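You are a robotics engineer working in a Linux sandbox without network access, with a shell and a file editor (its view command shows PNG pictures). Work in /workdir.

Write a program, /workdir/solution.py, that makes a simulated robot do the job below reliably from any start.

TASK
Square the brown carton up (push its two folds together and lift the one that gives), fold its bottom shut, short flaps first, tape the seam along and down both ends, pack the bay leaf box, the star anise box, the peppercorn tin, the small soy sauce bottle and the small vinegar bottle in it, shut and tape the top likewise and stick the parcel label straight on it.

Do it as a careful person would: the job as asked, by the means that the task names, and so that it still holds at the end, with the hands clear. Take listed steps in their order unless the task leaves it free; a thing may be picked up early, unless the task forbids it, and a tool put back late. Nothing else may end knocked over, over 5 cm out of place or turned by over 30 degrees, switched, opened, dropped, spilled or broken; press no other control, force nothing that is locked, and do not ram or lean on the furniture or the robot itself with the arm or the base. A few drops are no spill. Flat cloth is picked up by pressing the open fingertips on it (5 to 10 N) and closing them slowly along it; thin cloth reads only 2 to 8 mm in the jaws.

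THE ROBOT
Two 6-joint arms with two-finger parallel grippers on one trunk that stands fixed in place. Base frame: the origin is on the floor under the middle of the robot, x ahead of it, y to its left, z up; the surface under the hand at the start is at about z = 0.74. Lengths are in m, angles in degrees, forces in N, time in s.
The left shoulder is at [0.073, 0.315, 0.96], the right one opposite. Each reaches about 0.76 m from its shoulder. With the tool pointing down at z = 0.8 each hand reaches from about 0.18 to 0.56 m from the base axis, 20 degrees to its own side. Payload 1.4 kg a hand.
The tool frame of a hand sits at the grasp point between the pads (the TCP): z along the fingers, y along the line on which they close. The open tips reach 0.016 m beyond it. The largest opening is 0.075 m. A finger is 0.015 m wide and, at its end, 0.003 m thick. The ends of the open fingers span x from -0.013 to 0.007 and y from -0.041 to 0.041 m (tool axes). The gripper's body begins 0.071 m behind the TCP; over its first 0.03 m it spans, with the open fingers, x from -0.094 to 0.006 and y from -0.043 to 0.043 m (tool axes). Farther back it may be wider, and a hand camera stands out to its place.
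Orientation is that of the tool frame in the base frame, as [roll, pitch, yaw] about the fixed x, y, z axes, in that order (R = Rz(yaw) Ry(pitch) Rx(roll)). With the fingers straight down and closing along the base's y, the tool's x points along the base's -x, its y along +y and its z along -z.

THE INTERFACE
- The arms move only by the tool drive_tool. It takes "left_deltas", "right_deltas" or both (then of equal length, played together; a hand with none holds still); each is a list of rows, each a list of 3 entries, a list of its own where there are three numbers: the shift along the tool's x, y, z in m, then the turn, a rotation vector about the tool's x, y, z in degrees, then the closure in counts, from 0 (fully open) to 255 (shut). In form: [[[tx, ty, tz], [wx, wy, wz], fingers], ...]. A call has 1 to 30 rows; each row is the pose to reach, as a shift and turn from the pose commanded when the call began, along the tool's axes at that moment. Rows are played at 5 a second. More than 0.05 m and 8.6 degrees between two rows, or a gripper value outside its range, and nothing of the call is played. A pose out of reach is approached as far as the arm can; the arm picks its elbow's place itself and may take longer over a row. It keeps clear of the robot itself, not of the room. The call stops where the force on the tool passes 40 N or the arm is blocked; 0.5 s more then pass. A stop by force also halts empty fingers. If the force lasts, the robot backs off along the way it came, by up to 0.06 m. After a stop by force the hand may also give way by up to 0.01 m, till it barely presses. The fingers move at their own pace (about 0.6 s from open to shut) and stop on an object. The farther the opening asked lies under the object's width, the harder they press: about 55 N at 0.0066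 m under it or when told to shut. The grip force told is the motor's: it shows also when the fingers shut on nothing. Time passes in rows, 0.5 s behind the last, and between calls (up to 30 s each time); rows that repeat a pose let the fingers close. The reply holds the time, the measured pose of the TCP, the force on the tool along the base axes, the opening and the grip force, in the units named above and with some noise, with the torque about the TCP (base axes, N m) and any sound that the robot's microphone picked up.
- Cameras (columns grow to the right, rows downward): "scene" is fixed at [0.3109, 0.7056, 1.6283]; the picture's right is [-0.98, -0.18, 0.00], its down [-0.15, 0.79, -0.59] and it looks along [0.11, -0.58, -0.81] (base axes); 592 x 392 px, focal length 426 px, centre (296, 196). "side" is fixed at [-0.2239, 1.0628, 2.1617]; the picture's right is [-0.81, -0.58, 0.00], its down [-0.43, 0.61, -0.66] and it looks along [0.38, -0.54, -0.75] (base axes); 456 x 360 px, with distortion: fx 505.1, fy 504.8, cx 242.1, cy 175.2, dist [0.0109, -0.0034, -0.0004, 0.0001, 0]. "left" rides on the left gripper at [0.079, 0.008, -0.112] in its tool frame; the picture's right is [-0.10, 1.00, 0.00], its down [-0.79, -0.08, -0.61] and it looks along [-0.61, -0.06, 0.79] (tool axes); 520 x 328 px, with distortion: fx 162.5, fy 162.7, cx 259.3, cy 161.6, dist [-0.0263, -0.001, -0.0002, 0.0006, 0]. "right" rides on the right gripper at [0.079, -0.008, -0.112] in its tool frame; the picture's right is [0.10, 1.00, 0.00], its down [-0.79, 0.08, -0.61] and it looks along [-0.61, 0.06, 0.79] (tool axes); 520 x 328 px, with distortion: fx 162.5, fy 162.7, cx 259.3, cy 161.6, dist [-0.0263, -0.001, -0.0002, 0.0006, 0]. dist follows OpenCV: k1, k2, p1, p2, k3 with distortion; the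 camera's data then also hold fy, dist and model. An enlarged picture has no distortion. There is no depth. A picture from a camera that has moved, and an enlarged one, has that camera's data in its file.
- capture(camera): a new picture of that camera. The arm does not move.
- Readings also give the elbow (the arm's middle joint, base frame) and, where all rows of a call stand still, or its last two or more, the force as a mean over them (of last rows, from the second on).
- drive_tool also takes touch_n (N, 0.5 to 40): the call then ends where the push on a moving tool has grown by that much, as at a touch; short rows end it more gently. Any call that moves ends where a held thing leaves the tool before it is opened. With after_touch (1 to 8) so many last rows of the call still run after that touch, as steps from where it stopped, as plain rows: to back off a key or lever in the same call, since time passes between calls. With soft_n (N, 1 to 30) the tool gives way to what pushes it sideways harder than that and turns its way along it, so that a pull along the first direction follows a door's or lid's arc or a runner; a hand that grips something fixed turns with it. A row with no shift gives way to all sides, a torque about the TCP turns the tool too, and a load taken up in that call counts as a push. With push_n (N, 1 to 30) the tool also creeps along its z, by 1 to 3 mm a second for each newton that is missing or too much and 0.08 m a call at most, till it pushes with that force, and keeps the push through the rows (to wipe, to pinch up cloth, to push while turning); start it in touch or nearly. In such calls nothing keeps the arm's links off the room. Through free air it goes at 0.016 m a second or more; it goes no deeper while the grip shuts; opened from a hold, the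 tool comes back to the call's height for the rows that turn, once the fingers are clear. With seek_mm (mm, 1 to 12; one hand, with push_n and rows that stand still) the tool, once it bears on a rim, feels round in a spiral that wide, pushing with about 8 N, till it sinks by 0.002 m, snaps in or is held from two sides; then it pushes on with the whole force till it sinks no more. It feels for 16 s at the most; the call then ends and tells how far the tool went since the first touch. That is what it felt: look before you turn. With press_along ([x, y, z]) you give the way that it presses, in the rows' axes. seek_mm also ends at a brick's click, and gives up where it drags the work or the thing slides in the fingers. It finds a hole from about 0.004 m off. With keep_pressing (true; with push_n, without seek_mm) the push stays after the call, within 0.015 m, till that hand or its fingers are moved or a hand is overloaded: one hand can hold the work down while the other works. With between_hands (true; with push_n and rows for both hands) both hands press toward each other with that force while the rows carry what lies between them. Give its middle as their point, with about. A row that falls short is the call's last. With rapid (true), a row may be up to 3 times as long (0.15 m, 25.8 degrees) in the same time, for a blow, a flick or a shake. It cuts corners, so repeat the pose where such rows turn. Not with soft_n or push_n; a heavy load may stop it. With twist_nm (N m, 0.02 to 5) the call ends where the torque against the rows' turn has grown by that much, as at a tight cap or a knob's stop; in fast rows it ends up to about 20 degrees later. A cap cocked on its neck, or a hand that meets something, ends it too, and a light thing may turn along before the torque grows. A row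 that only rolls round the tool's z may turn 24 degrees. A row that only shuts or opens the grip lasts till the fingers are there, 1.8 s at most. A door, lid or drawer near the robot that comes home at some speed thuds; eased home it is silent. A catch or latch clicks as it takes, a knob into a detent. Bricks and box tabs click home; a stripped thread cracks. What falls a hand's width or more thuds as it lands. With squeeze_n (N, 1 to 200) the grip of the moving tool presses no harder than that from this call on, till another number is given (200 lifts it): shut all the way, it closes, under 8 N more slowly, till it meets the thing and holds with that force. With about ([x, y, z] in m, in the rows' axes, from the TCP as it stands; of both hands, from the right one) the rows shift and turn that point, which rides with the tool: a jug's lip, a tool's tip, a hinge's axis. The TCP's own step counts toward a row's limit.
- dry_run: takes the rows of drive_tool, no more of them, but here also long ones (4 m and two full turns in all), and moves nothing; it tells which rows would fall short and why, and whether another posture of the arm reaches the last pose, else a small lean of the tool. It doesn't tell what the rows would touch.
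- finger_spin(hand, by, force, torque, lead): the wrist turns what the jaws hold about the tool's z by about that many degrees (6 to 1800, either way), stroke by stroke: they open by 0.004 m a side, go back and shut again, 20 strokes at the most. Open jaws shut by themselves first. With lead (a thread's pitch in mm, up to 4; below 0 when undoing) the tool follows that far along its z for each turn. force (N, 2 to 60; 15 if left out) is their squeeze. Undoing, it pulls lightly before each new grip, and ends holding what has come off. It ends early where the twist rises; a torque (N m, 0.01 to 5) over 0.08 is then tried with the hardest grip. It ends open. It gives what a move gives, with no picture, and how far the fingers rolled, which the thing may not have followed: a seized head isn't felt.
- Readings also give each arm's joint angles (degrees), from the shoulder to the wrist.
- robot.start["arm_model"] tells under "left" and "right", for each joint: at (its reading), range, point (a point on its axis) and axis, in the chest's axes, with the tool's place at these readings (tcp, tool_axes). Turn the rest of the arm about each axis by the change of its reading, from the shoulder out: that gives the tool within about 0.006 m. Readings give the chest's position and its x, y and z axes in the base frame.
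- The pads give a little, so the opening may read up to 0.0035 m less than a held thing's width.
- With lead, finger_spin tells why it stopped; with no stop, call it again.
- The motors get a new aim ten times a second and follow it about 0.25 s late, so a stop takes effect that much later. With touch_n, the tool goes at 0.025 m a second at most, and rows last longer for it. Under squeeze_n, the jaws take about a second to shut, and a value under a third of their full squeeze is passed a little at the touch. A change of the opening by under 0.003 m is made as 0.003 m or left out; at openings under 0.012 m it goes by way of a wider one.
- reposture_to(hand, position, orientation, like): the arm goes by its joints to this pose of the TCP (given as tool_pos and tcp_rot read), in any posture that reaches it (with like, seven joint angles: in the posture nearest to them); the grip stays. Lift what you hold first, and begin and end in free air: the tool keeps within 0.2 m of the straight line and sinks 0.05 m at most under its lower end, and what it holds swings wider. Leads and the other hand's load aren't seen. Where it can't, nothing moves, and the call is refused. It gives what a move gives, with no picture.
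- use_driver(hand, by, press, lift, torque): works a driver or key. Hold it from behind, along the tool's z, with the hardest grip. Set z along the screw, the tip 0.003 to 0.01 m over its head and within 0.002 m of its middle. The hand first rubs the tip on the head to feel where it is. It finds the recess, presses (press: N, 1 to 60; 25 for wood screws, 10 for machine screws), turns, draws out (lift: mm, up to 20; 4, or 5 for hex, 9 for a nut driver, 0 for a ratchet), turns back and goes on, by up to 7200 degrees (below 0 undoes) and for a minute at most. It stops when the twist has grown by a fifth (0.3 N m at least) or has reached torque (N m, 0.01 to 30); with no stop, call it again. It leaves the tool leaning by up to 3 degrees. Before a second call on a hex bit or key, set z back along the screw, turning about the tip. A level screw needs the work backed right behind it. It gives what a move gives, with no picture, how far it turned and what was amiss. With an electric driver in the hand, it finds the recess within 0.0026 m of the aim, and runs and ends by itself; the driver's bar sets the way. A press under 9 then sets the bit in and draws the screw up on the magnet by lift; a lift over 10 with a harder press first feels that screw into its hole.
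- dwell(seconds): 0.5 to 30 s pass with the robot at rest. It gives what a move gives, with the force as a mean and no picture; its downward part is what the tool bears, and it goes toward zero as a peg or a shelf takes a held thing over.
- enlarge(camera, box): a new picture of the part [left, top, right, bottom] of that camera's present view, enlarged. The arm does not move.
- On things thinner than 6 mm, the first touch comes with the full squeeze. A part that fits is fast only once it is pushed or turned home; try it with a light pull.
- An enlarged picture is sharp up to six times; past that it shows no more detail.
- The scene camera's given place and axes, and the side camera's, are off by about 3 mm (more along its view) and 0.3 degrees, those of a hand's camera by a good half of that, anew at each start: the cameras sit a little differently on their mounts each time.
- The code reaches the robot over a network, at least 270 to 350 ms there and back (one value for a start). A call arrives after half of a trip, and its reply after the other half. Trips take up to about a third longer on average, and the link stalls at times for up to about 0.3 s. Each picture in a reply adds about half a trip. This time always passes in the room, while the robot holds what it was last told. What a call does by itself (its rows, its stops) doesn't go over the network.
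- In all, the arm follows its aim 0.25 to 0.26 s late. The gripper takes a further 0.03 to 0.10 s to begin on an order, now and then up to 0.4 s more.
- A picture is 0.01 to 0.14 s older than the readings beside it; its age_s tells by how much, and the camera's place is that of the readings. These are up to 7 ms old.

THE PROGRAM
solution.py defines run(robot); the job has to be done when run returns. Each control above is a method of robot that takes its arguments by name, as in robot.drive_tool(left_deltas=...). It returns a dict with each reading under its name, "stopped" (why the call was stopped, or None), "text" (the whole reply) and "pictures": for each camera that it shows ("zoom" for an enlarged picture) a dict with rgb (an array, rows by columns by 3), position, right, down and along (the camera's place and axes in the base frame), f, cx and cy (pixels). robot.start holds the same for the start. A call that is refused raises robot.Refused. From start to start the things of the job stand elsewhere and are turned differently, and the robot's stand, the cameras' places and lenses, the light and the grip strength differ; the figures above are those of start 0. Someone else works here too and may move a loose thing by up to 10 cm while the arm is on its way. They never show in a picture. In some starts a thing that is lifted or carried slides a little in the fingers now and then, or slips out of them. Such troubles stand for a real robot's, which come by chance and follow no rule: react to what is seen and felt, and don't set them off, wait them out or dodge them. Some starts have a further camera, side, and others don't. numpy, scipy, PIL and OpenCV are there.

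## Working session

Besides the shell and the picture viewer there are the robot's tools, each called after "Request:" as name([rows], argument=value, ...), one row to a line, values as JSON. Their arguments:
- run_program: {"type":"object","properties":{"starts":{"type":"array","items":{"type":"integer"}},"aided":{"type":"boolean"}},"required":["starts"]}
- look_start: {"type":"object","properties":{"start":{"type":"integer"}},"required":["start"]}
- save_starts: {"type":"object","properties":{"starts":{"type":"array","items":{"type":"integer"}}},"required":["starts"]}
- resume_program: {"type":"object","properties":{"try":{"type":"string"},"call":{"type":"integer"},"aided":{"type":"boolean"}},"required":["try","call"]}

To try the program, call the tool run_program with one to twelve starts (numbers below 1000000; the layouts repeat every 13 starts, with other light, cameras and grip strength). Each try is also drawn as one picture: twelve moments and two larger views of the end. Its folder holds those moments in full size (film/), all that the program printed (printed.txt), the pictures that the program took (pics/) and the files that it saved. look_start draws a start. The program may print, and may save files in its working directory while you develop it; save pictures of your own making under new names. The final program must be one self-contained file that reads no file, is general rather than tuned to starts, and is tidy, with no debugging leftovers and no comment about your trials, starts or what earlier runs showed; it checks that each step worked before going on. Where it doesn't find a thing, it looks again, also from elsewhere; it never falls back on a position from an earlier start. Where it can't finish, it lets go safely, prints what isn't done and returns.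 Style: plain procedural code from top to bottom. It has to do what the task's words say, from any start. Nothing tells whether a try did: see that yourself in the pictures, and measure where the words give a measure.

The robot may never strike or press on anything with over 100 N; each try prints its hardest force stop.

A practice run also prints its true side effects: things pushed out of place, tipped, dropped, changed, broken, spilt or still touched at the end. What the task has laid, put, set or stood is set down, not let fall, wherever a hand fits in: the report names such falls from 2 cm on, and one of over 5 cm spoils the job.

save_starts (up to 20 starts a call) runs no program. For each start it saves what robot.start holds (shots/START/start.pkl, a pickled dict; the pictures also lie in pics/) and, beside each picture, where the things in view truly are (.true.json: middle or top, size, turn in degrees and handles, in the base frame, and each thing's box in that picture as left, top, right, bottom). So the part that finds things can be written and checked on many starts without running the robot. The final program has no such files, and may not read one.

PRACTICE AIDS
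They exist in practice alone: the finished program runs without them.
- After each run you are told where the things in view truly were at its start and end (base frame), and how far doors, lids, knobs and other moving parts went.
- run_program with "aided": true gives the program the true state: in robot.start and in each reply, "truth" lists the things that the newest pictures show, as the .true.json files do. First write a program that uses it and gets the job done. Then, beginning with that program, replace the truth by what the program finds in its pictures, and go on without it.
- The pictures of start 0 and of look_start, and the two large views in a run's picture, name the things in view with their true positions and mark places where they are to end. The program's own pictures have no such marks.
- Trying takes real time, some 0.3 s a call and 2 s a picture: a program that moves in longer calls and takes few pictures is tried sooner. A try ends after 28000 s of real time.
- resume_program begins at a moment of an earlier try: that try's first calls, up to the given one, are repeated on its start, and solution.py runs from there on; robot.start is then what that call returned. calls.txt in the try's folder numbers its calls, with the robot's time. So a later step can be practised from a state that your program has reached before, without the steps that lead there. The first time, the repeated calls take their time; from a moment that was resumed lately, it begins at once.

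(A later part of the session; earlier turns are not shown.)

```bash
cd /workdir; cat new/g_sight.py new/h_gun.py new/i_open.py
```

```text
# ---------------------------------------------------------------- finding the squared carton by its edges

def edge_maps(picture):
    """For a fine and a coarse search, and eight directions each: how much more of an edge there is at a pixel than round about."""
    if "edges" not in picture:
        logs = np.log(cv2.GaussianBlur(picture["rgb"].astype(np.float32), (0, 0), 0.9) + 10)
        shades = np.dstack([logs.mean(2), 1.5 * (logs[..., 0] - logs[..., 2])])
        gx, gy = (cv2.Sobel(shades, cv2.CV_32F, *order) / 8 for order in ((1, 0), (0, 1)))
        fine, coarse = [], []
        for angle in np.arange(8) * 22.5:
            over, along = (np.linalg.norm(float(cos(a)) * gx + float(sin(a)) * gy, axis=2) for a in (angle, angle + 90))
            edge = np.maximum(over - 1.5 * along, 0)
            edge /= edge + 0.025
            wide = cv2.dilate(cv2.GaussianBlur(edge, (0, 0), 1), np.ones((7, 7), np.uint8))
            fine.append(cv2.GaussianBlur(edge, (0, 0), 1.3) - cv2.blur(edge, (31, 31)))
            coarse.append(cv2.GaussianBlur(wide, (0, 0), 1.5) - cv2.blur(wide, (41, 41)))
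        picture["edges"] = np.vstack(fine), np.vstack(coarse)
    return picture["edges"]


def carton_edges(upper, lower):
    """Points on the carton's edges and the edges' directions there, in its own frame."""
    lines = [([a * ON_SIDE, b * END, -HALF[2]], [a * ON_SIDE, b * END, HALF[2]]) for a in (-1, 1) for b in (-1, 1)]
    if upper == SHUT:
        lines += [([x, -END, TOP], [x, END, TOP]) for x in (-TAPE / 2, TAPE / 2)]
    for name, (F, low, high) in panels(upper, lower).items():
        if "wall" not in name:
            angle = (lower if "below" in name else upper)[name.split()[0]]
            rim = apply(F, [[x, CARD / 2 if angle < 70 else CARD, z] for x, z in ((low[0], 0), (low[0], high[2]), (high[0], high[2]), (high[0], 0))])
            lines += (list(zip(rim, rim[1:])) if angle < 70 else []) + ([(rim[0], rim[3])] if angle > 30 else [])
    rows = [np.r_[p, unit(np.subtract(b, a))] for a, b in lines for p in np.linspace(a, b, 2 * round(np.linalg.norm(np.subtract(b, a)) / 0.01) + 1)[1::2]]
    return np.array(rows)


def unhidden(points, eye, upper, lower):
    """Which points, in the carton's frame, none of its panels hides from an eye."""
    free, starts = np.ones(len(points), bool), points + 0.008 * unit(eye - points)
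    for F, low, high in panels(upper, lower).values():
        a, b = apply(inv(F), starts) - CARD / 2 * Y, apply(inv(F), eye) - CARD / 2 * Y
        share = a[:, 1] / (a[:, 1] - b[1] + 1e-9)
        hit = (a + share[:, None] * (b - a))[:, ::2]
        free &= ~((share > 0) & (share < 1) & (hit > np.array(low)[::2] - 0.003).all(1) & (hit < np.array(high)[::2] + 0.003).all(1))
    return free


def edge_match(picture, edges, B, level):
    """For each of many poses of the carton, the sum of the edge map over its edges' points, and how many of them are in sight."""
    places = B[:, None, :3, 3] + edges[:, :3] @ B[:, :3, :3].transpose(0, 2, 1)
    uv, distance = project(picture, places)
    way = project(picture, places + 0.004 * edges[:, 3:] @ B[:, :3, :3].transpose(0, 2, 1))[0] - uv
    weight = (sample(picture["sight"], uv, cv2.INTER_NEAREST) > distance + 0.01) * np.minimum(np.linalg.norm(way, axis=-1) / 3, 1)
    uv[..., 1] += np.round(np.arctan2(-way[..., 0], way[..., 1]) * 8 / math.pi) % 8 * len(picture["rgb"])
    return (weight * sample(edge_maps(picture)[level], uv)).sum(1), weight.sum(1)


def fit_carton(pictures, before, upper, lower):
    """The carton, shifted and turned on the table from where it was before, as it best fits the pictures; its walls' shear; and how clearly it shows."""
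    edges, loose = carton_edges(upper, lower), upper == lower == OPEN

    def poses(numbers, sheared=True):
        shear = np.eye(3) + sheared * loose * (rot(UP, numbers[:, 3]) - np.eye(3)) * X
        return pose(before[:3, 3] + numbers[:, :3] * (X + Y), rot(UP, numbers[:, 2]) @ before[:3, :3] @ shear)

    def judge(near, level, every=1):
        back = inv(poses(near[None], False)[0])
        shown = [edges[unhidden(edges[:, :3], apply(back, picture["T"][:3, 3]), upper, lower)][::every] for picture in pictures]
        return lambda numbers: np.sum([edge_match(picture, own, poses(numbers), level) for picture, own in zip(pictures, shown) if len(own)], 0)

    tries = np.pad(lattice((-0.126, -0.126), (0.13, 0.13), 0.007, np.arange(-32, 33, 4)), ((0, 0), (0, 1)))
    rough, results = judge(np.zeros(4), 1, 3), []
    for start in [np.zeros(4)] + peaks(tries, np.concatenate([rough(part)[0] for part in np.array_split(tries, 12)]), 4, 0.02):
        for level, spread in [(1, [0.005, 0.005, 3, 6])] * (1 + loose) + [(0, [0.003, 0.003, 1.5, 2.5])]:
            fine = judge(start, level)
            start = best_of(lambda numbers: fine(numbers)[0], start, spread, 4, 80)[0]
        results.append((*fine(start[None])[:, 0], start))
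    total, count, best = max(results, key=lambda result: result[0])
    rival = max([other for other, _, numbers in results if np.linalg.norm((numbers - best)[:3] * [1, 1, 0.002]) > 0.02] + [0])
    D.setdefault("fits", []).append("%.2f/%.2f/%d" % (total / (count + 40), 1 - rival / max(total, 1e-6), count))  #dbg
    return poses(best[None], False)[0], loose * best[3], total / (count + 40) * (1 if rival < 0.87 * total else 0.5)


def expect(B, upper, lower):
    """Notes how the carton is about to lie, and that it may instead be found as it was."""
    S["other_ways"] = [(S["things"]["carton"], S["upper"], S["lower"])]
    S["things"]["carton"], S["upper"], S["lower"] = B, dict(upper), dict(lower)


def find_carton(free=HANDS):
    """Finds the squared carton anew, at need with the free hands looking from elsewhere; tells whether it and the hands have stayed where they were."""
    before, pictures = S["things"]["carton"], []
    ways = [(before, S["upper"], S["lower"])] + S["other_ways"]
    for k, radius in enumerate((0.22, 0.32, 0.32)):
        for hand in free if k == 2 else ():
            travel(hand, lookout(hand, before[:3, 3]), room())
        pictures += glance(before[:3, 3], radius)
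        fits = [(*fit_carton(pictures, *way), *way[1:]) for way in ways]
        B, shear, score, upper, lower = max(fits, key=lambda fit: fit[2] * (1.2 if fit is fits[0] else 1))
        carton_seen(pictures, B, fits)  #dbg
        if score > 0.13:
            S["things"]["carton"] = B
            S.update(shear=shear, upper=upper, lower=lower, other_ways=[])
            distance, angle = apart(before, B)
            return k < 2 and distance < 0.02 and angle < 10
    raise Trouble("the carton is not to be seen as it should stand")


def stands():
    return S["things"]["carton"][2, 2] > 0.9


def bare_spots(pictures):
    """How many spots along the shut carton's seam and down its ends show no tape; it is warmer in colour than the card beside it."""
    B = S["things"]["carton"]
    spots = np.array([[0, y, TOP, *UP] for y in np.linspace(-0.1, 0.1, 11)] + [[0, s * END, TOP - z, *(s * Y)] for s in (-1, 1) for z in (0.012, 0.022, 0.032, 0.042)])
    places, best = np.stack([apply(B, spots[:, :3] + x * X) for x in (0, -0.045, 0.045)]), np.full(len(spots), -9.0)
    for picture in pictures:
        logs = np.log(cv2.GaussianBlur(picture["rgb"].astype(np.float32), (0, 0), 1.2) + 5)
        warmth = sample(logs[..., 0] - logs[..., 2], project(picture, places)[0])
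        seen = in_sight(picture, places).all(0) & ((unit(picture["T"][:3, 3] - places[0]) * (spots[:, 3:] @ B[:3, :3].T)).sum(1) > 0.25)
        best[seen] = np.maximum(best, warmth[0] - warmth[1:].mean(0))[seen]
    log("  tape", (best * 10).round().astype(int))  #dbg
    return ((best > -9) & (best < 0.1)).sum()


# ---------------------------------------------------------------- taking the tape gun and laying it down

def gun_room(G, grips):
    """The room that the right hand has for gripping the gun, at one or many places and with one or many grips."""
    blocks = room("gun")
    return np.minimum(*[ease("right", T, blocks, (), 0.06) for T in (G @ grips, backed(G @ grips, 0.085))])


def take_gun(choose):
    """Grips the lying gun by its handle, with the grip that choose() gives, and lifts it."""
    for _ in range(5):
        grip = choose()
        travel("right", backed(S["things"]["gun"] @ grip, 0.085), room(), 0.06)
        if not look_again("gun", ["right"]):
            continue
        T = S["things"]["gun"] @ grip
        go("right", backed(T, 0.04), step=0.02)
        settle("right", backed(T, 0.04))
        go("right", told("right") @ pose([0, 0, 0.04]), step=0.015)
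        jaws("right", 0.0, squeeze_n=200)
        log("  gun grip", mm(here("right")[:3, 3] - T[:3, 3]), rotvec(T[:3, :3].T @ here("right")[:3, :3]).round(1), width("right"))  #dbg
        if 0.018 < width("right") < 0.026:
            hold("right", "gun", grip, GUN_BALLS)
            return go("right", moved(T, 0.01 * UP), moved(T, 0.05 * UP), step=0.015)
        jaws("right", 0.06)
        go("right", backed(T, 0.085))
    raise Trouble("the tape gun could not be gripped")


def lay_gun(G):
    T = G @ S["held"]["right"]["grip"]
    travel("right", moved(T, 0.05 * UP), room())
    go("right", moved(T, 0.012 * UP), step=0.015)
    settle("right", moved(T, 0.012 * UP), 1)
    empty("right")
    S["things"]["gun"] = G
    go("right", moved(told("right"), -0.014 * UP), step=0.004)
    jaws("right", 0.06)
    go("right", backed(told("right"), 0.08), step=0.02)


def carrying_grip(G):
    """The grip for taking the gun from where it lies to G."""
    score = np.minimum(gun_room(S["things"]["gun"], CARRYING), gun_room(G, CARRYING))
    k = (np.minimum(score, 0.8) - 0.015 * np.arange(len(score))).argmax()
    log("  carry grip", k, "score", score[k].round(2))  #dbg
    return CARRYING[k]


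def parking_place():
    """A place out of the way where the gun can be carried to and then be gripped for work."""
    (near, right), C = S["edges"], S["things"]["carton"]
    G = flat_poses(lattice((near + 0.02, right + 0.05), (0.6, 0.0), 0.02, np.arange(-180, 180, 10)), GUN_LYING)
    balls = G[:, None, :3, 3] + GUN_BALLS[:, :3] @ G[:, :3, :3].transpose(0, 2, 1)
    hub = G[:, :3, 3] + G[:, :3, :3] @ HUB
    busy = [] if S["upper"] else [block(C, [-0.18, -0.4, 0], [0.14, 0.11, 0.1])]
    clear = (gaps(balls, room("gun")[1:] + busy) - GUN_BALLS[:, 3]).min(1)
    aside = np.linalg.norm(balls[..., :2] - [0.46, S.setdefault("middle", C[1, 3] - 0.08)], axis=2).min(1)
    inside = np.minimum(hub[:, 0] - near, hub[:, 1] - right - 0.02)
    score = np.minimum(np.minimum(clear / 0.035, (inside - 0.03) / 0.04), 1)
    for further in (lambda: gun_room(G, WORKING), lambda: np.max([np.minimum(gun_room(G, grip), first) for grip, first in zip(CARRYING, gun_room(S["things"]["gun"], CARRYING))], 0)):
        G, score, aside, inside = (v[score > min(0.3, score.max() - 0.1)] for v in (G, score, aside, inside))
        score = np.minimum(score, further() / 0.8)
    k = (score + np.minimum(aside, 0.42) / 0.3 + inside).argmax()
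    log("  parking", G[k, :2, 3], round(yaw_of(G[k])), "score", score[k].round(2), "aside", aside[k].round(2))  #dbg
    return G[k]


def park_gun():
    G = parking_place()
    take_gun(lambda: carrying_grip(G))
    S.setdefault("gun's home", S["held"]["right"]["place"])
    lay_gun(G)


def return_gun():
    home = S["gun's home"]
    take_gun(lambda: carrying_grip(home))
    lay_gun(home)
    look_again("gun", ["right"])
    distance, angle = apart(S["things"]["gun"], home)
    if distance > 0.03 or angle > 15:
        raise Trouble("the tape gun does not lie in its place")
    rest(*HANDS)


# ---------------------------------------------------------------- squaring the carton up and standing it up

FOLD_AXES = {"left": aim([0.25, -0.25, -1], [0, 1, -0.25]), "right": aim([0.3, 0.65, -1], [0, 1, 0.65])}
OUTSIDE = {"left": 0.132, "right": -0.287}


def beside_fold(hand, y, z):
    return S["things"]["carton"] @ tip_at([S["on fold"], y, z], FOLD_AXES[hand])


def room_at_folds(x):
    S["on fold"] = x
    return min(0.7, *[ease(hand, beside_fold(hand, y, 0.0)[None], room("carton")[1:], spare=0.03, touch=0)[0] for hand, y in OUTSIDE.items()])


def feel_table():
    """Rests the shut fingertips on the table beside both folds, and puts the arms' measure right by it; returns how high the tips read."""
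    for _ in range(4):
        S["on fold"] = max((-0.02, 0.0, 0.02, 0.035, -0.035), key=room_at_folds)
        for hand in ("right", "left"):
            travel(hand, beside_fold(hand, OUTSIDE[hand], 0.045), room(), 0.0)
        if look_again("carton"):
            break
    for z in (-0.012, -0.022, -0.032):
        together({hand: [beside_fold(hand, OUTSIDE[hand], z)] for hand in HANDS}, 0.008)
        if all(tip_of(hand)[2] > TABLE + z + 0.008 for hand in HANDS):
            break
    together({hand: [beside_fold(hand, OUTSIDE[hand], tip_of(hand)[2] - TABLE - 0.006)] for hand in HANDS}, 0.008)
    log("  touched", z, *[mm(tip_height(here(hand)) - TABLE) for hand in HANDS])  #dbg
    solve_flaws(*S["survey"], [(hand, read_pose(hand), TABLE) for hand in HANDS])
    S["told"] = {hand: truly(hand, S["sent"][hand]) for hand in HANDS}
    pictures = [dict(picture, T=camera_pose(picture)) for picture in S["last seen in"]]
    S["things"]["carton"] = search("carton", pictures, S["things"]["carton"][:3, 3], 0.02)[0]
    return {hand: tip_of(hand)[2] - TABLE for hand in HANDS}


def keep_heights(heights, shifts=dict.fromkeys(HANDS, NONE), tries=1):
    """Shifts the hands and brings their fingertips to these heights above the table."""
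    for _ in range(tries):
        misses = {hand: TABLE + heights[hand] - tip_of(hand)[2] for hand in HANDS}
        if tries > 1 and max(map(abs, misses.values())) < 0.0005:
            break
        together({hand: [moved(told(hand), shifts[hand] + misses[hand] * UP)] for hand in HANDS}, 0.005)


def fold_arc(R, angle):
    """The right tool, which met the flat carton's fold at R, where that fold is when the walls have opened by an angle."""
    C = S["things"]["carton"]
    shift = 0.15 * (1 - cos(angle)) * C[:3, 1] + (0.15 * sin(angle) - 0.017 * min(angle / 90, 1)) * UP
    return pose(R[:3, 3] + shift, rot(C[:3, 0], 0.3 * min(angle, 70)) @ R[:3, :3])


def break_fold(ground, height, force):
    """Pushes the folds together, the right one at a height, and lifts that one; tells how it went and where both tools met the folds."""
    across, heights = S["things"]["carton"][:3, 1], {"left": ground["left"] - 0.0005, "right": ground["right"] + height}
    together({"left": [beside_fold("left", 0.128, heights["left"])], "right": [beside_fold("right", -0.28, heights["right"])]}, 0.008)
    keep_heights(heights, tries=6)
    for _ in range(4):
        keep_heights(heights, {"left": -0.006 * across, "right": 0.008 * across})
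    keep_heights(heights, tries=5)
    L, R = here("left"), here("right")

    def span():
        return np.linalg.norm(tip_of("left") - tip_of("right"))

    def squeeze(angle, push):
        together({"left": [pushing("left", L, -0.85 * push * across - 2 * UP)], "right": [pushing("right", fold_arc(R, angle), push * (across - 0.05 * UP))]}, 0.008)
        log("  squeeze", angle, push, mm(tip_of("right") - apply(R, TIP)), mm(tip_of("left") - apply(L, TIP)), "span", mm(span()), truth_line())  #dbg

    log("  at folds", *[mm(apply(inv(S["things"]["carton"]), tip_of(hand))) for hand in HANDS], "want", mm(heights["right"]), "span", mm(span()))  #dbg
    squeeze(0, 7)
    flat = span()
    outcome = "over" if flat < 0.354 else None
    for angle, push in ((7, 12), (10, force), (22, 0.8 * force), (34, 8)):
        if outcome is None:
            squeeze(angle, push)
            outcome = "over" if flat - span() > 0.01 + angle / 2000 else None
    if outcome is None and flat - span() > 0.0065:
        return "open", L, R
    R = moved(R, 0.02 * UP * (outcome == "over"))
    together({"left": [pushing("left", L, -4 * across - 2 * UP)], "right": [pushing("right", R, 3 * across)]}, 0.008)
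    together({"left": [L, beside_fold("left", OUTSIDE["left"], 0.02)], "right": [R, beside_fold("right", OUTSIDE["right"], 0.025)]}, 0.008)
    return outcome, L, R


def lean_over(L, R):
    """Opens the walls on and leans them far over the other way, until their creases keep them square.

    The left hand leans out of their way, off the table, where it would stick; the carton slides to the right as far as that hand needs room."""
    C = S["things"]["carton"]
    ahead, across = C[:3, 0], C[:3, 1]
    way_back = 0.003 * np.arange(11)[:, None] * (across + 1.5 * UP)

    def left(slide, lean, up=0.008):
        return tip_at(apply(L, TIP) - slide * across + up * UP, rot(ahead, -lean) @ L[:3, :3])

    def right(slide, angle):
        return moved(fold_arc(R, angle), -slide * across), max(3, 8 - angle / 20) * rot(ahead, -24) @ across

    blocks = room("carton")[1:]
    slide = max(np.arange(0, 0.13, 0.01), key=lambda s: min(0.7, *ease("left", moved(left(s, 40, 0), way_back), blocks, spare=0.04, touch=0)) - s)
    play({"right": [pushing("right", *right(0, angle)) for angle in np.linspace(37, 56, 7)]})
    steps = [(s, 0) for s in np.linspace(0, slide, math.ceil(slide / 0.025) + 1)] + [(slide, lean) for lean in (13, 27, 40)]
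    for s, lean in steps:
        S["trim"]["right"] = NONE
        miss = servo({"left": effort(left(s, lean), -4 * across), "right": effort(*right(s, 56))})
        log("  slide", mm(s), lean, mm(miss["left"]), mm(miss["right"]), truth_line())  #dbg
    servo({"left": effort(left(slide, 40, 0), -4 * across - 3 * UP)})
    play({"right": [pushing("right", *right(slide, angle)) for angle in np.linspace(59, 122, 20)]})
    log("  over", mm(slide), mm(tip_of("right") - apply(right(slide, 122)[0], TIP)), mm(tip_of("left") - apply(left(slide, 40, 0), TIP)), truth_line("over"))  #dbg
    S["things"]["carton"] = tipped((tip_of("left") - S["on fold"] * ahead - 0.113 * across)[:2], yaw_of(C), 0)
    S["upper"], S["lower"] = dict(OPEN), dict(OPEN)
    for _ in range(4):
        wait(30)
    play({"right": [moved(fold_arc(R, a), -slide * across) for a in range(115, 50, -6)], "left": list(moved(here("left"), way_back))})


def square_up():
    if not S["upper"]:
        ground, height, force = feel_table(), 0.0085, 18
        for _ in range(12):
            outcome, L, R = break_fold(ground, height, force)
            if outcome == "open":
                break
            height, force = (height - 0.0014, force) if outcome == "over" else (height + 0.0009, 21)
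            look_again("carton")
        else:
            raise Trouble("the carton does not open")
        lean_over(L, R)
    find_carton()
    log("  square", truth_line("square"))  #dbg
    if abs(S["shear"]) > 22:
        raise Trouble("the carton does not stay square")


def long_flap_grips(names, slants, deep):
    """Ways to pinch the open carton's long flaps with the hand clear of the other flaps, as arguments for flap_grip."""
    own = hand_balls(0.045)
    options = itertools.product(names, [0], np.arange(-0.06, 0.07, 0.02), slants, (1, -1), [deep])
    return [option for option in options if (gaps(apply(flap_grip(*option), own[:, :3]), carton_blocks(pose(), OPEN, SHUT, option[:1])) - own[:, 3]).min() > 0.02]


def room_for(B, grips, blocks):
    """The room that each hand has for each of some grips on the carton at B."""
    return np.array([np.minimum(*[ease(hand, T, blocks, (), 0.045) for T in (B @ grips, backed(B @ grips, 0.06))]) for hand in HANDS])


def landings(height, grips):
    """Places from which the standing carton can be slid on, and the room that the hands have there for some grips."""
    W, score, _ = good_places(SLIDING_NEEDS, height, np.arange(-15, 46, 15), 0.04)
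    score = np.minimum(score, [between_arms(T) for T in W])
    W = W[score > min(0.7, score.max() - 0.1)]
    return W, np.array([room_for(T, grips, room("carton")) for T in W])


def best_tipping(B, first, W, there, flaws, way_of):
    """The room, the hand, the grip's number and the landing for tipping the carton up from B; way_of gives the tool's poses for a landing and a grip."""
    score, blocks, choices = np.minimum(there, first), room("carton"), []
    flaws = flaws + 0.4 * np.linalg.norm(W[:, :2, 3] - B[:2, 3], axis=1)[:, None, None]
    for w, h, k in zip(*np.unravel_index(np.argsort(flaws - np.minimum(score, 0.8), None)[:60:3], score.shape)):
        least = min(score[w, h, k], ease(HANDS[h], way_of(W[w], k), blocks).min())
        choices.append((min(least, 0.8) - flaws[w, 0, k], least, HANDS[h], k, W[w]))
    return max(choices, key=lambda choice: choice[0])[1:]


def hooking(B, W, option, tilt, tips):
    """Poses of a tool that comes at the lying carton's highest flap with a tilt, lifts it until the two are in line, and tips the carton up to W."""
    yaw, path = math.degrees(math.atan2(-B[1, 2], -B[0, 2])), []
    for tip in tips:
        pivot, share = B[:2, 3] - B[:2, 2] * (ON_FLAPS * (1 - cos(tip)) + ON_SIDE * sin(tip)), ramp(tip, tilt, 90)
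        share = share * share * (3 - 2 * share)
        carton = tipped(pivot + share * (W[:2, 3] - pivot), yaw + share * (yaw_of(W) - yaw), tip, 0.012 * min(1, 5 * share))
        path.append(carton @ flap_grip(*option, max(tilt - tip, 0)))


def stand_up():
    """Hooks the lying carton's highest flap and stands the carton on the flaps of its other end."""
    options = [(option, tilt) for option in long_flap_grips(["far"], range(-60, 61, 15), 0.014) for tilt in (20, 30, 40)]
    flaws = np.array([tilt / 150 + 2 * abs(option[2]) + abs(option[3]) / 400 for option, tilt in options])
    W, there = landings(ON_FLAPS, np.array([flap_grip(*option) for option, _ in options]))
    for _ in range(5):
        B = S["things"]["carton"]
        first = room_for(B, np.array([flap_grip(*option, tilt) for option, tilt in options]), room("far"))
        score, hand, k, landing = best_tipping(B, first, W, there, flaws, lambda T, k: hooking(B, T, *options[k], (30, 45, 60, 75, 90)))
        option, tilt = options[k]
        log("  stand-up", hand, np.round(option[2:], 2), tilt, mm(landing[:2, 3]), round(yaw_of(landing)), round(score, 2))  #dbg
        rest(OTHER[hand])
        travel(hand, backed(B @ flap_grip(*option, tilt), 0.06), room(), 0.05)
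        if find_carton():
            break
    B = S["things"]["carton"]
    settle(hand, backed(B @ flap_grip(*option, tilt), 0.06))
    go(hand, told(hand) @ pose([0, 0, 0.06]), step=0.012)
    log("  at flap", mm(tip_of(hand) - apply(B @ flap_grip(*option, tilt), TIP)), truth_line("at flap"))  #dbg
    for tip in range(10, tilt + 1, 10):
        S["opening"][hand] = 0.012 + 0.04 * sin(tilt - tip) / cos(tilt - tip)
        go(hand, *hooking(B, landing, option, tilt, (tip - 5, tip)), step=0.012)
    jaws(hand, 0.0, squeeze_n=20)
    log("  hooked", width(hand), truth_line("hooked"))  #dbg
    if not 0.0015 < width(hand) < 0.006:
        raise Trouble("the carton's flap was missed")
    expect(landing, OPEN, OPEN)
    play({hand: list(hooking(B, landing, option, tilt, np.linspace(tilt, 90, 22)[1:]))})
    go(hand, moved(told(hand), -0.014 * UP), step=0.004)
    let_flaps_go([hand], 0.03)
    log("  stood", truth_line("stood"))  #dbg


def stand_on_flaps():
    if not stands():
        stand_up()
        find_carton()
    if not stands():
        raise Trouble("the carton has fallen back")
```

```bash
cd /workdir; cat new/j_flaps.py new/k_tape.py new/z_run.py
```

```text
# ---------------------------------------------------------------- folding the flaps

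SHORT_GRIPS = {hand: flap_grip(hand, 0, 0, -30 * SIDE[hand], SIDE[hand], 0.015) for hand in HANDS}
SLIDING_NEEDS = [(hand, T, 0.045, None) for hand in HANDS for T in (SHORT_GRIPS[hand], backed(SHORT_GRIPS[hand], 0.06))]
PAD_GAP = 0.04


def pad_pose(hand, angle, off=0.001):
    """The tool, in the carton's frame, with the pad of its outer finger on the short flap of its side."""
    s = SIDE[hand]
    lean = np.interp(angle, [95, 145], [22, 8]) if hand == "left" else 34
    R = aim([0.13, -s * sin(lean), -cos(lean)], Y)
    place = apply(flap_frame(hand, angle), [-0.028 * s, CARD + off, np.interp(angle, [90, 140], [0.053, 0.043])])
    return tip_at(place, R, TIP + s * PAD_GAP / 2 * Y)


def corner_grip(name, angle, slant):
    """The left hand, in the carton's frame, pinching a long flap at its left corner."""
    s = 1 if name == "near" else -1
    return flap_grip(name, angle, 0.092 * s, slant * s, -s, 0.02)


def between_arms(B):
    """The room between the arms when they pinch the short flaps of the carton at B."""
    return min(ease("left", backed(B @ SHORT_GRIPS["left"], back)[None], (), outline("right", backed(B @ SHORT_GRIPS["right"], back)), 0.045)[0] for back in (0, 0.06))


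def good_places(needs, height, yaws, step, avoid=(), leftmost=0.21):
    """Places for the standing carton that leave room for tool poses in its frame, each as (hand, pose or a choice of poses, opening, load).

    Returns them with the least and the mean of that room."""
    near, blocks = S["edges"][0] - 0.04 * (height == ON_BOTTOM), room("carton")
    B = flat_poses(lattice((0.34, -0.16), (0.55, leftmost), step, yaws), TABLE + height)
    rim = np.vstack([np.linspace([s * 0.08, -0.115, 0], [s * 0.08, 0.115, 0], 7) for s in (-1, 0, 1)]) + (0.012 - height) * UP
    rim = B[:, None, :3, 3] + rim @ B[:, :3, :3].transpose(0, 2, 1)
    score = np.minimum((rim[..., 0].min(1) - near) / 0.025, np.minimum(gaps(rim, blocks[1:] + list(avoid)).min(1) / 0.04, 1))
    total = score.copy()
    for hand, T, opening, load in needs:
        B, score, total = (v[score >= min(0.15, score.max())] for v in (B, score, total))
        own = np.max([ease(hand, B @ one, blocks, (), opening, load) for one in T.reshape(-1, 4, 4)], 0)
        score, total = np.minimum(score, own), total + own
    return B, score, total / (1 + len(needs))


def best_place(needs, height, yaws, further=None, step=0.0125, **limits):
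    """The best of the good places and the room it leaves; the best few are also judged by the function further."""
    B, score, mean = good_places(needs, height, yaws, step, **limits)
    if further:
        numbers = np.column_stack([B[:, :2, 3], [6 * yaw_of(T) for T in B], np.arange(len(B))])
        few = [int(pick[3]) for pick in peaks(numbers, score + mean / 2, min(36, len(B)), 0.02)]
        B, score, mean = B[few], np.minimum(score[few], [further(T) for T in B[few]]), mean[few]
    k = (score + mean / 2).argmax()
    log("  place", B[k, :2, 3], round(yaw_of(B[k])), "score", score[k].round(2)) if sys._getframe(1).f_code.co_name != "end_place" else None  #dbg
    return B[k], score[k]


def folding_needs(slant):
    needs = [(hand, T, PAD_GAP, None) for hand in HANDS for T in (SHORT_GRIPS[hand], backed(SHORT_GRIPS[hand], 0.055), pad_pose(hand, 0), pad_pose(hand, 98))]
    needs += [("left", corner_grip(name, angle, slant), 0.004, None) for name in ("far", "near") for angle in (78, 0, 45)]
    return needs + [("left", pad_pose("left", 150), PAD_GAP, None), ("left", backed(corner_grip("near", 0, slant), 0.05), 0.04, None)]


def folding_place(height):
    places = {slant: best_place(folding_needs(slant), height, np.arange(-10, 46, 5)) for slant in (80, 70)}
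    S["slant"] = max(places, key=lambda slant: places[slant][1] + slant / 100)
    return places[S["slant"]][0]


def pinch(grips, squeeze):
    """Grips flaps of the standing carton, given for each hand as the tool's pose in the carton's frame."""
    for _ in range(5):
        for hand, grip in grips.items():
            T = backed(S["things"]["carton"] @ grip, 0.06)
            if len(grips) > 1 and hand == "left" and ease(hand, T[None], (), other_arm(hand), 0.045, spare=0.05)[0] < ease(hand, T[None], ())[0]:
                rest("right")
            travel(hand, T, room(), 0.045)
        if not find_carton(grips):
            continue
        goals = {hand: S["things"]["carton"] @ grip for hand, grip in grips.items()}
        together({hand: [backed(T, 0.045), backed(T, 0.004)] for hand, T in goals.items()}, 0.012)
        for hand, T in goals.items():
            settle(hand, T, 4)
        S["opening"].update(dict.fromkeys(grips, 0.0))
        play({hand: [told(hand)] * 2 for hand in grips}, squeeze_n=squeeze)
        log("  pinch", *[(hand, width(hand), mm(tip_of(hand) - apply(T, TIP))) for hand, T in goals.items()], truth_line())  #dbg
        if all(0.0015 < width(hand) < 0.006 for hand in grips):
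            return
        let_flaps_go(grips, 0.045)
    raise Trouble("a flap of the carton could not be gripped")


def let_flaps_go(hands, opening, back=0.06):
    S["opening"].update(dict.fromkeys(hands, opening))
    play({hand: [told(hand)] * 2 for hand in hands})
    together({hand: [backed(told(hand), back)] for hand in hands}, 0.015)


def slide_to(W):
    """Pinches both short flaps, which squares the open carton, and slides it to W."""
    pinch(SHORT_GRIPS, 30)
    for T in line(S["things"]["carton"], W, 0.02, 5.0) + [W]:
        servo({hand: effort(T @ SHORT_GRIPS[hand], -1.5 * UP, free=UP) for hand in HANDS})
    S["things"]["carton"] = W
    log("  placed", mm(W[:3, 3]), round(yaw_of(W)), truth_line("placed"))  #dbg


def push_short_flap(hand, angles, held):
    """Folds the short flap that a hand pinches with the pad of its outer finger, while the other hand holds the carton at the pose held."""
    B = S["things"]["carton"]
    jaws(hand, PAD_GAP)
    go(hand, B @ pad_pose(hand, 0, 0.019), step=0.012)
    S["trim"][hand] = NONE
    for angle in angles:
        force = -np.interp(angle, [0, 12, 40, 75, 100, 140], [0, 1.5, 6.5, 6.5, 5, 5.5]) * (B @ flap_frame(hand, angle))[:3, 1]
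        misses = servo({hand: effort(B @ pad_pose(hand, angle), force), OTHER[hand]: effort(held, -2 * UP - force * (X + Y), free=UP)})
        if angle in (48, angles[-1]): log("  push", hand, angle, *[mm(m) for m in misses.values()], truth_line())  #dbg
    S["upper"][hand] = 90


def pinch_long_flap(name):
    """Pinches a long flap at its left corner; returns the tool's pose in that flap's frame."""
    grip = corner_grip(name, S["upper"][name], S["slant"])
    pinch({"left": grip}, 55)
    B, F = S["things"]["carton"], flap_frame(name, S["upper"][name])
    miss = (B @ F)[:3, :3].T @ (here("left")[:3, 3] - (B @ grip)[:3, 3])
    S["things"]["carton"] = moved(B, miss[1] * (B @ F)[:3, 1] * (X + Y))
    return moved(inv(F) @ grip, miss * (X + UP))


def drag(name, grip, W):
    """Slides the carton to W by the long flap that the left hand pinches, and lets that go."""
    play({"left": [T @ flap_frame(name, S["upper"][name]) @ grip for T in line(S["things"]["carton"], W, 0.008, 2.5)]})
    S["things"]["carton"] = W
    let_flaps_go(["left"], 0.025, 0.038)
    go("left", moved(told("left"), 0.045 * UP), step=0.015)


def roll_long_flap(name, grip, angles, most=0):
    """Turns the long flap that the left hand pinches through angles, pressing the carton down; most is how far it has been bent before."""
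    path = []
    for angle in angles:
        most, F = max(most, angle), S["things"]["carton"] @ flap_frame(name, angle)
        moment = max(0, min(0.4, 0.015 * most) - 0.0125 * (most - angle))
        path.append(pushing("left", F @ grip, -18 * moment * UP, F[:3, 0] * moment * (1 - 18 * grip[2, 3] * sin(angle))))
    play({"left": path})
    log("  roll", name, angle, mm(here("left")[:3, 3] - (F @ grip)[:3, 3]), rotvec((F @ grip)[:3, :3].T @ here("left")[:3, :3]).round(), truth_line())  #dbg
    S["upper"][name] = angle


def crease_long_flap(name, grip, start):
    roll_long_flap(name, grip, np.arange(start, 81, 2.5))
    wait(10)
    roll_long_flap(name, grip, np.arange(76, 45, -3), 80)


def fold_left_flap(W):
    """Squares the carton at W and bends its left short flap so far that it stays flat; the right hand keeps hold of the other."""
    slide_to(W)
    push_short_flap("left", (0, 12, 24, 36, 48, 62, 76, 90, 105, 120, 134, 146, 150), W @ SHORT_GRIPS["right"])
    wait(12)
    together({"left": [W @ pad_pose("left", angle) for angle in (120, 95, 70)] + [backed(W @ pad_pose("left", 70), 0.06)],
              "right": [W @ SHORT_GRIPS["right"]]}, 0.015)


def fold_right_flap():
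    """Holds the right short flap down until the far flap is over it, and creases that one."""
    grip = pinch_long_flap("far")
    push_short_flap("right", (0, 12, 24, 36, 48, 62, 76, 90, 100), S["things"]["carton"] @ flap_frame("far", 0) @ grip)
    roll_long_flap("far", grip, np.arange(2.5, 46, 2.5))
    go("right", backed(told("right"), 0.09), step=0.015)
    rest("right")
    crease_long_flap("far", grip, 47.5)
    let_flaps_go(["left"], 0.025)


def fold_flaps(height):
    """Folds the standing carton's upper short flaps in and creases the long ones, which stay half shut, and takes it to where it is taped."""
    W = folding_place(height)
    S["taping place"] = taping_place(height)
    if not S["upper"]["left"]:
        fold_left_flap(W)
    elif not S["upper"]["right"]:
        pinch({"right": SHORT_GRIPS["right"]}, 30)
    if not S["upper"]["right"]:
        fold_right_flap()
    grip = pinch_long_flap("near")
    crease_long_flap("near", grip, S["upper"]["near"] + 2.5)
    drag("near", grip, S["taping place"])
    log("  folded", truth_line("folded"))  #dbg


# ---------------------------------------------------------------- taping a seam

TAPE_DOWN = 0.058
GUN_WAY = [(-END - 0.035, TOP - TAPE_DOWN, 86), (-END - ROLLER_RADIUS, TOP + 0.02, 86), (0.0, TOP + ROLLER_RADIUS, 75),
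           (0.07, TOP + ROLLER_RADIUS, 40), (END + ROLLER_RADIUS, TOP, 40), (END + ROLLER_RADIUS, TOP - TAPE_DOWN, 64), (END + ROLLER_RADIUS, TOP - TAPE_DOWN, 40)]
STEADIES = np.array([tip_at([x, y, TOP], leaning(way, tilt, roll)) for x in (0.035, 0.048, 0.06) for y in (0.05, 0.01, -0.03) for way in (-120, -150)
                     for tilt in (38, 48) for roll in range(-180, 180, 30)])


def on_roof(above):
    """The left hand, in the carton's frame, with a fingertip on each long flap."""
    return tip_at([0, 0.08, TOP + above], aim([0, -sin(47), -cos(47)], X))


def gun_outline(B, *stop):
    T = B @ rolling(*stop) @ WORKING
    return np.vstack([outline("right", T), carried(B @ rolling(*stop), GUN_BALLS)])


def steadying(B):
    """The left hand's pose for holding the carton down beside the seam while the gun is at its left end, and the room it has."""
    balls = np.vstack([gun_outline(B, *stop) for stop in GUN_WAY[3:]])
    blocks = room("carton", "gun") + carton_blocks(B, SHUT, SHUT)
    score = np.min([ease("left", T, blocks, balls) for T in (B @ STEADIES, moved(B @ STEADIES, 0.04 * UP))], 0)
    k = (np.minimum(score, 0.65) + 0.2 * score + STEADIES[:, :2, 3] @ [-8, 2]).argmax()
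    return STEADIES[k], score[k]


def taping_place(height):
    load = carried(inv(WORKING), GUN_BALLS)
    needs = [("right", rolling(*stop) @ WORKING, 0.022, load) for stop in GUN_WAY[::-1]]
    needs += [("left", T, 0.045, None) for T in (on_roof(0), on_roof(0.09), backed(corner_grip("near", 46, S["slant"]), 0.038))]
    needs += [(hand, pose(PIVOT + 0.035 * SIDE[hand] * X) @ nips(hand)[0][::2], WIDE, None) for hand in HANDS]

    def between_hands(B):
        first = ease("left", B @ on_roof(0)[None], (), np.vstack([gun_outline(B, *stop) for stop in GUN_WAY[:3]]), 0.045)[0]
        log("     ", B[:2, 3], round(yaw_of(B)), first.round(2), steadying(B)[1].round(2)) if S.get("verbose") else None  #dbg
        return min(first, steadying(B)[1])

    return best_place(needs, height, np.arange(35, 71, 5), between_hands, leftmost=0.0)[0]


def press_roof():
    """Presses both long flaps shut with the left hand, and keeps them so."""
    for _ in range(4):
        travel("left", S["things"]["carton"] @ on_roof(0.095), room(), WIDE)
        stayed = find_carton(["left"])
        distance, angle = apart(S["things"]["carton"], S["taping place"])
        if S["upper"] != SHUT and (distance > 0.025 or angle > 9):
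            drag("near", pinch_long_flap("near"), S["taping place"])
        elif stayed:
            break
    B = S["things"]["carton"]
    go("left", B @ on_roof(0.065), step=0.015)
    for above, force, S["opening"]["left"] in ((0.055, 0, WIDE), (0.04, 2, WIDE), (0.03, 7, 0.065), (0.02, 10, 0.05), (0.01, 12, 0.04), (0, 15, 0.034), (0, 15, 0.034)):
        miss = servo({"left": effort(B @ on_roof(above), -force * UP, free=UP * (above == 0))})["left"]
    log("  roof", mm(miss), truth_line("roof"))  #dbg
    if abs(miss[2]) > 0.012:
        raise Trouble("the long flaps do not lie flat")
    expect(B, SHUT, S["lower"])


def roll_to(y, z, slope, way, force):
    """Takes the gun's roller to y and z over the seam, pushing along a way; returns the y and z where it has got to."""
    B = S["things"]["carton"]
    G, way = B @ rolling(y, z, slope), B[:3, :3] @ way
    T = G @ WORKING
    moment = np.cross(apply(G, ROLLER) - T[:3, 3], force * way)
    S["trim"]["right"] = S["trim"]["right"] - way * (way @ S["trim"]["right"])
    miss = servo({"right": effort(T, force * way, moment, way, apply(inv(WORKING), ROLLER))}, 0.012)["right"] @ B[:3, :3]
    log("  roll", mm([y, z]), round(slope), round(force, 1), "at", mm(miss + [0, y, z]), "trim", mm(S["trim"]["right"] @ B[:3, :3]), true_roller(), said())  #dbg
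    if np.linalg.norm(miss) > 0.075:
        raise Trouble("the tape gun has lost the carton")
    return np.array([y, z]) + miss[1:]


def working_grip():
    if gun_room(S["things"]["gun"], WORKING[None])[0] < 0.15:
        park_gun()
    return WORKING


def lay_strip():
    """Lays one strip of tape up the carton's right end, along the seam and down its left end."""
    take_gun(working_grip)
    press_roof()
    B, low, rim, level = S["things"]["carton"], TOP - TAPE_DOWN, END + ROLLER_RADIUS, TOP + ROLLER_RADIUS
    travel("right", B @ rolling(*GUN_WAY[0]) @ WORKING, room())
    for y in (-rim - 0.02, -rim - 0.008):
        roll_to(y, low, 86, NONE, 0)
    for force in (2, 5, 5):
        wall = roll_to(-rim, low, 86, Y, force)[0]
    for z in np.arange(low + 0.01, TOP + 0.04, 0.01):
        y = roll_to(wall, z, 86, Y, np.interp(z, [TOP - 0.03, TOP], [5, 3]))[0]
        if y > wall + 0.012:
            break
    for y in np.linspace(y, 0.0, 6):
        roll_to(y, level, np.interp(y, [-0.1, -0.03], [86, 75]), -UP, 5)
    truth_line("half")  #dbg
    go("left", here("left"), backed(here("left"), 0.1), step=0.015)
    travel("left", rest_pose("left"), room(), 0.0)
    for y in np.linspace(0.0, 0.07, 5)[1:]:
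        top = roll_to(y, level, np.interp(y, [0, 0.07], [75, 40]), -UP, 5)[1]
    hold = B @ steadying(B)[0]
    travel("left", moved(hold, 0.04 * UP), room())
    for above, force in ((0.015, 0), (0, 6), (0, 16)):
        servo({"left": effort(moved(hold, above * UP), -force * UP, free=UP * (above == 0))})
    for y in np.arange(0.085, rim + 0.04, 0.008):
        wall, z = roll_to(y, top, 40, -UP, 3.5)
        if z < top - 0.008:
            break
    else:
        raise Trouble("the tape gun does not get over the carton's edge")
    truth_line("edge")  #dbg
    for z in np.linspace(z, top - level + low, 6):
        wall = max(roll_to(wall, z, 40, -Y, 4.5)[0], rim - 0.025)
    truth_line("down")  #dbg
    for slope in (48, 56, 64):
        roll_to(wall, z, slope, -Y, 4.5)
    truth_line("cut")  #dbg
    roll_to(wall + 0.02, z, 50, NONE, 0)
    go("left", here("left"), backed(here("left"), 0.08), step=0.015)
    rest("left")
    go("right", B @ rolling(wall + 0.03, TOP + 0.07, 50) @ WORKING, step=0.015)
    lay_gun(S["held"]["right"]["place"])


def tape_seam():
    lay_strip()
    B = S["things"]["carton"]
    travel("right", lookout("right", apply(B, [0, -END, 0.03]), -B[:3, 1]), room())
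    find_carton()
    pictures = glance(S["things"]["carton"][:3, 3])
    for picture in pictures: keep("taped", picture["rgb"])  #dbg
    if S["upper"] != SHUT or bare_spots(pictures) > 1:
        raise Trouble("the tape does not lie all along the seam")


# ---------------------------------------------------------------- the job

STEPS = [
    ("look at the table", survey),
    ("lay the tape gun ready", park_gun),
    ("square the carton up", square_up),
    ("stand the carton on its top flaps", stand_on_flaps),
    ("fold its bottom flaps", lambda: fold_flaps(ON_FLAPS)),
    ("tape its bottom", tape_seam),
    ("turn it over", turn_over),
    ("pack the goods", pack),
    ("fold its top flaps", lambda: fold_flaps(ON_BOTTOM)),
    ("tape its top", tape_seam),
    ("move it off the tape gun's place", shift_carton),
    ("lay the label on it", lambda: lay_label(take_label())),
    ("press the label on", press_label),
    ("put the tape gun back", return_gun),
]


def note_loss(hand):
    """Where a hand has lost what it held, that is to be sought below it; what has fallen into the open carton is packed."""
    held = S["held"][hand]
    if held and abs(width(hand) - held["width"]) > 0.006:
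        empty(hand)
        T = here(hand) @ inv(held["grip"])
        inside = held["name"] in GOODS and (np.abs(apply(inv(S["things"]["carton"]), T[:3, 3]))[:2] < HALF[:2]).all()
        if not inside:
            S["things"][held["name"]] = placed(*T[:2, 3], held["place"][2, 3], yaw_of(T))
            S["dropped"].add(held["name"])


def let_go():
    """Ends all pushing, takes the hands out of the work and puts back what they still hold."""
    wait(1)
    for hand in HANDS:
        note_loss(hand)
    for hand in sorted(HANDS, key=lambda hand: S["held"][hand] is not None):
        with contextlib.suppress(Trouble, S["robot"].Refused):
            go(hand, here(hand))
            if not S["held"][hand]:
                empty(hand)
                jaws(hand, min(width(hand) + 0.012, WIDE))
            if apart(here(hand), rest_pose(hand))[0] > 0.03:
                play({hand: way_out(hand, told(hand), room())})
            if S["held"][hand]:
                (lay_gun if hand == "right" else stand_good)(S["held"][hand]["place"])
            rest(hand)


def attempt(what, step):
    """Tries a step a few times, each time from how things are found to be; tells whether it was done."""
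    for tries in range(4):
        try:
            if tries and S.get("upper"):
                find_carton()
            step()
            return True
        except (Trouble, S["robot"].Refused) as trouble:
            print(f"Could not {what}: {trouble}.")
            if failed(trouble, tries): return False  #dbg
            if "edges" in S:
                let_go()
    return False


def run(robot):
    begin(robot)
    for n, (what, step) in enumerate(STEPS):
        if skip(n):  #dbg
            continue  #dbg
        if not attempt(what, step):
            print("Not done: " + "; ".join(what for what, _ in STEPS[n:]) + ".")
            return
        checkpoint(n)  #dbg
    print("The carton is packed, taped and labelled.")
```

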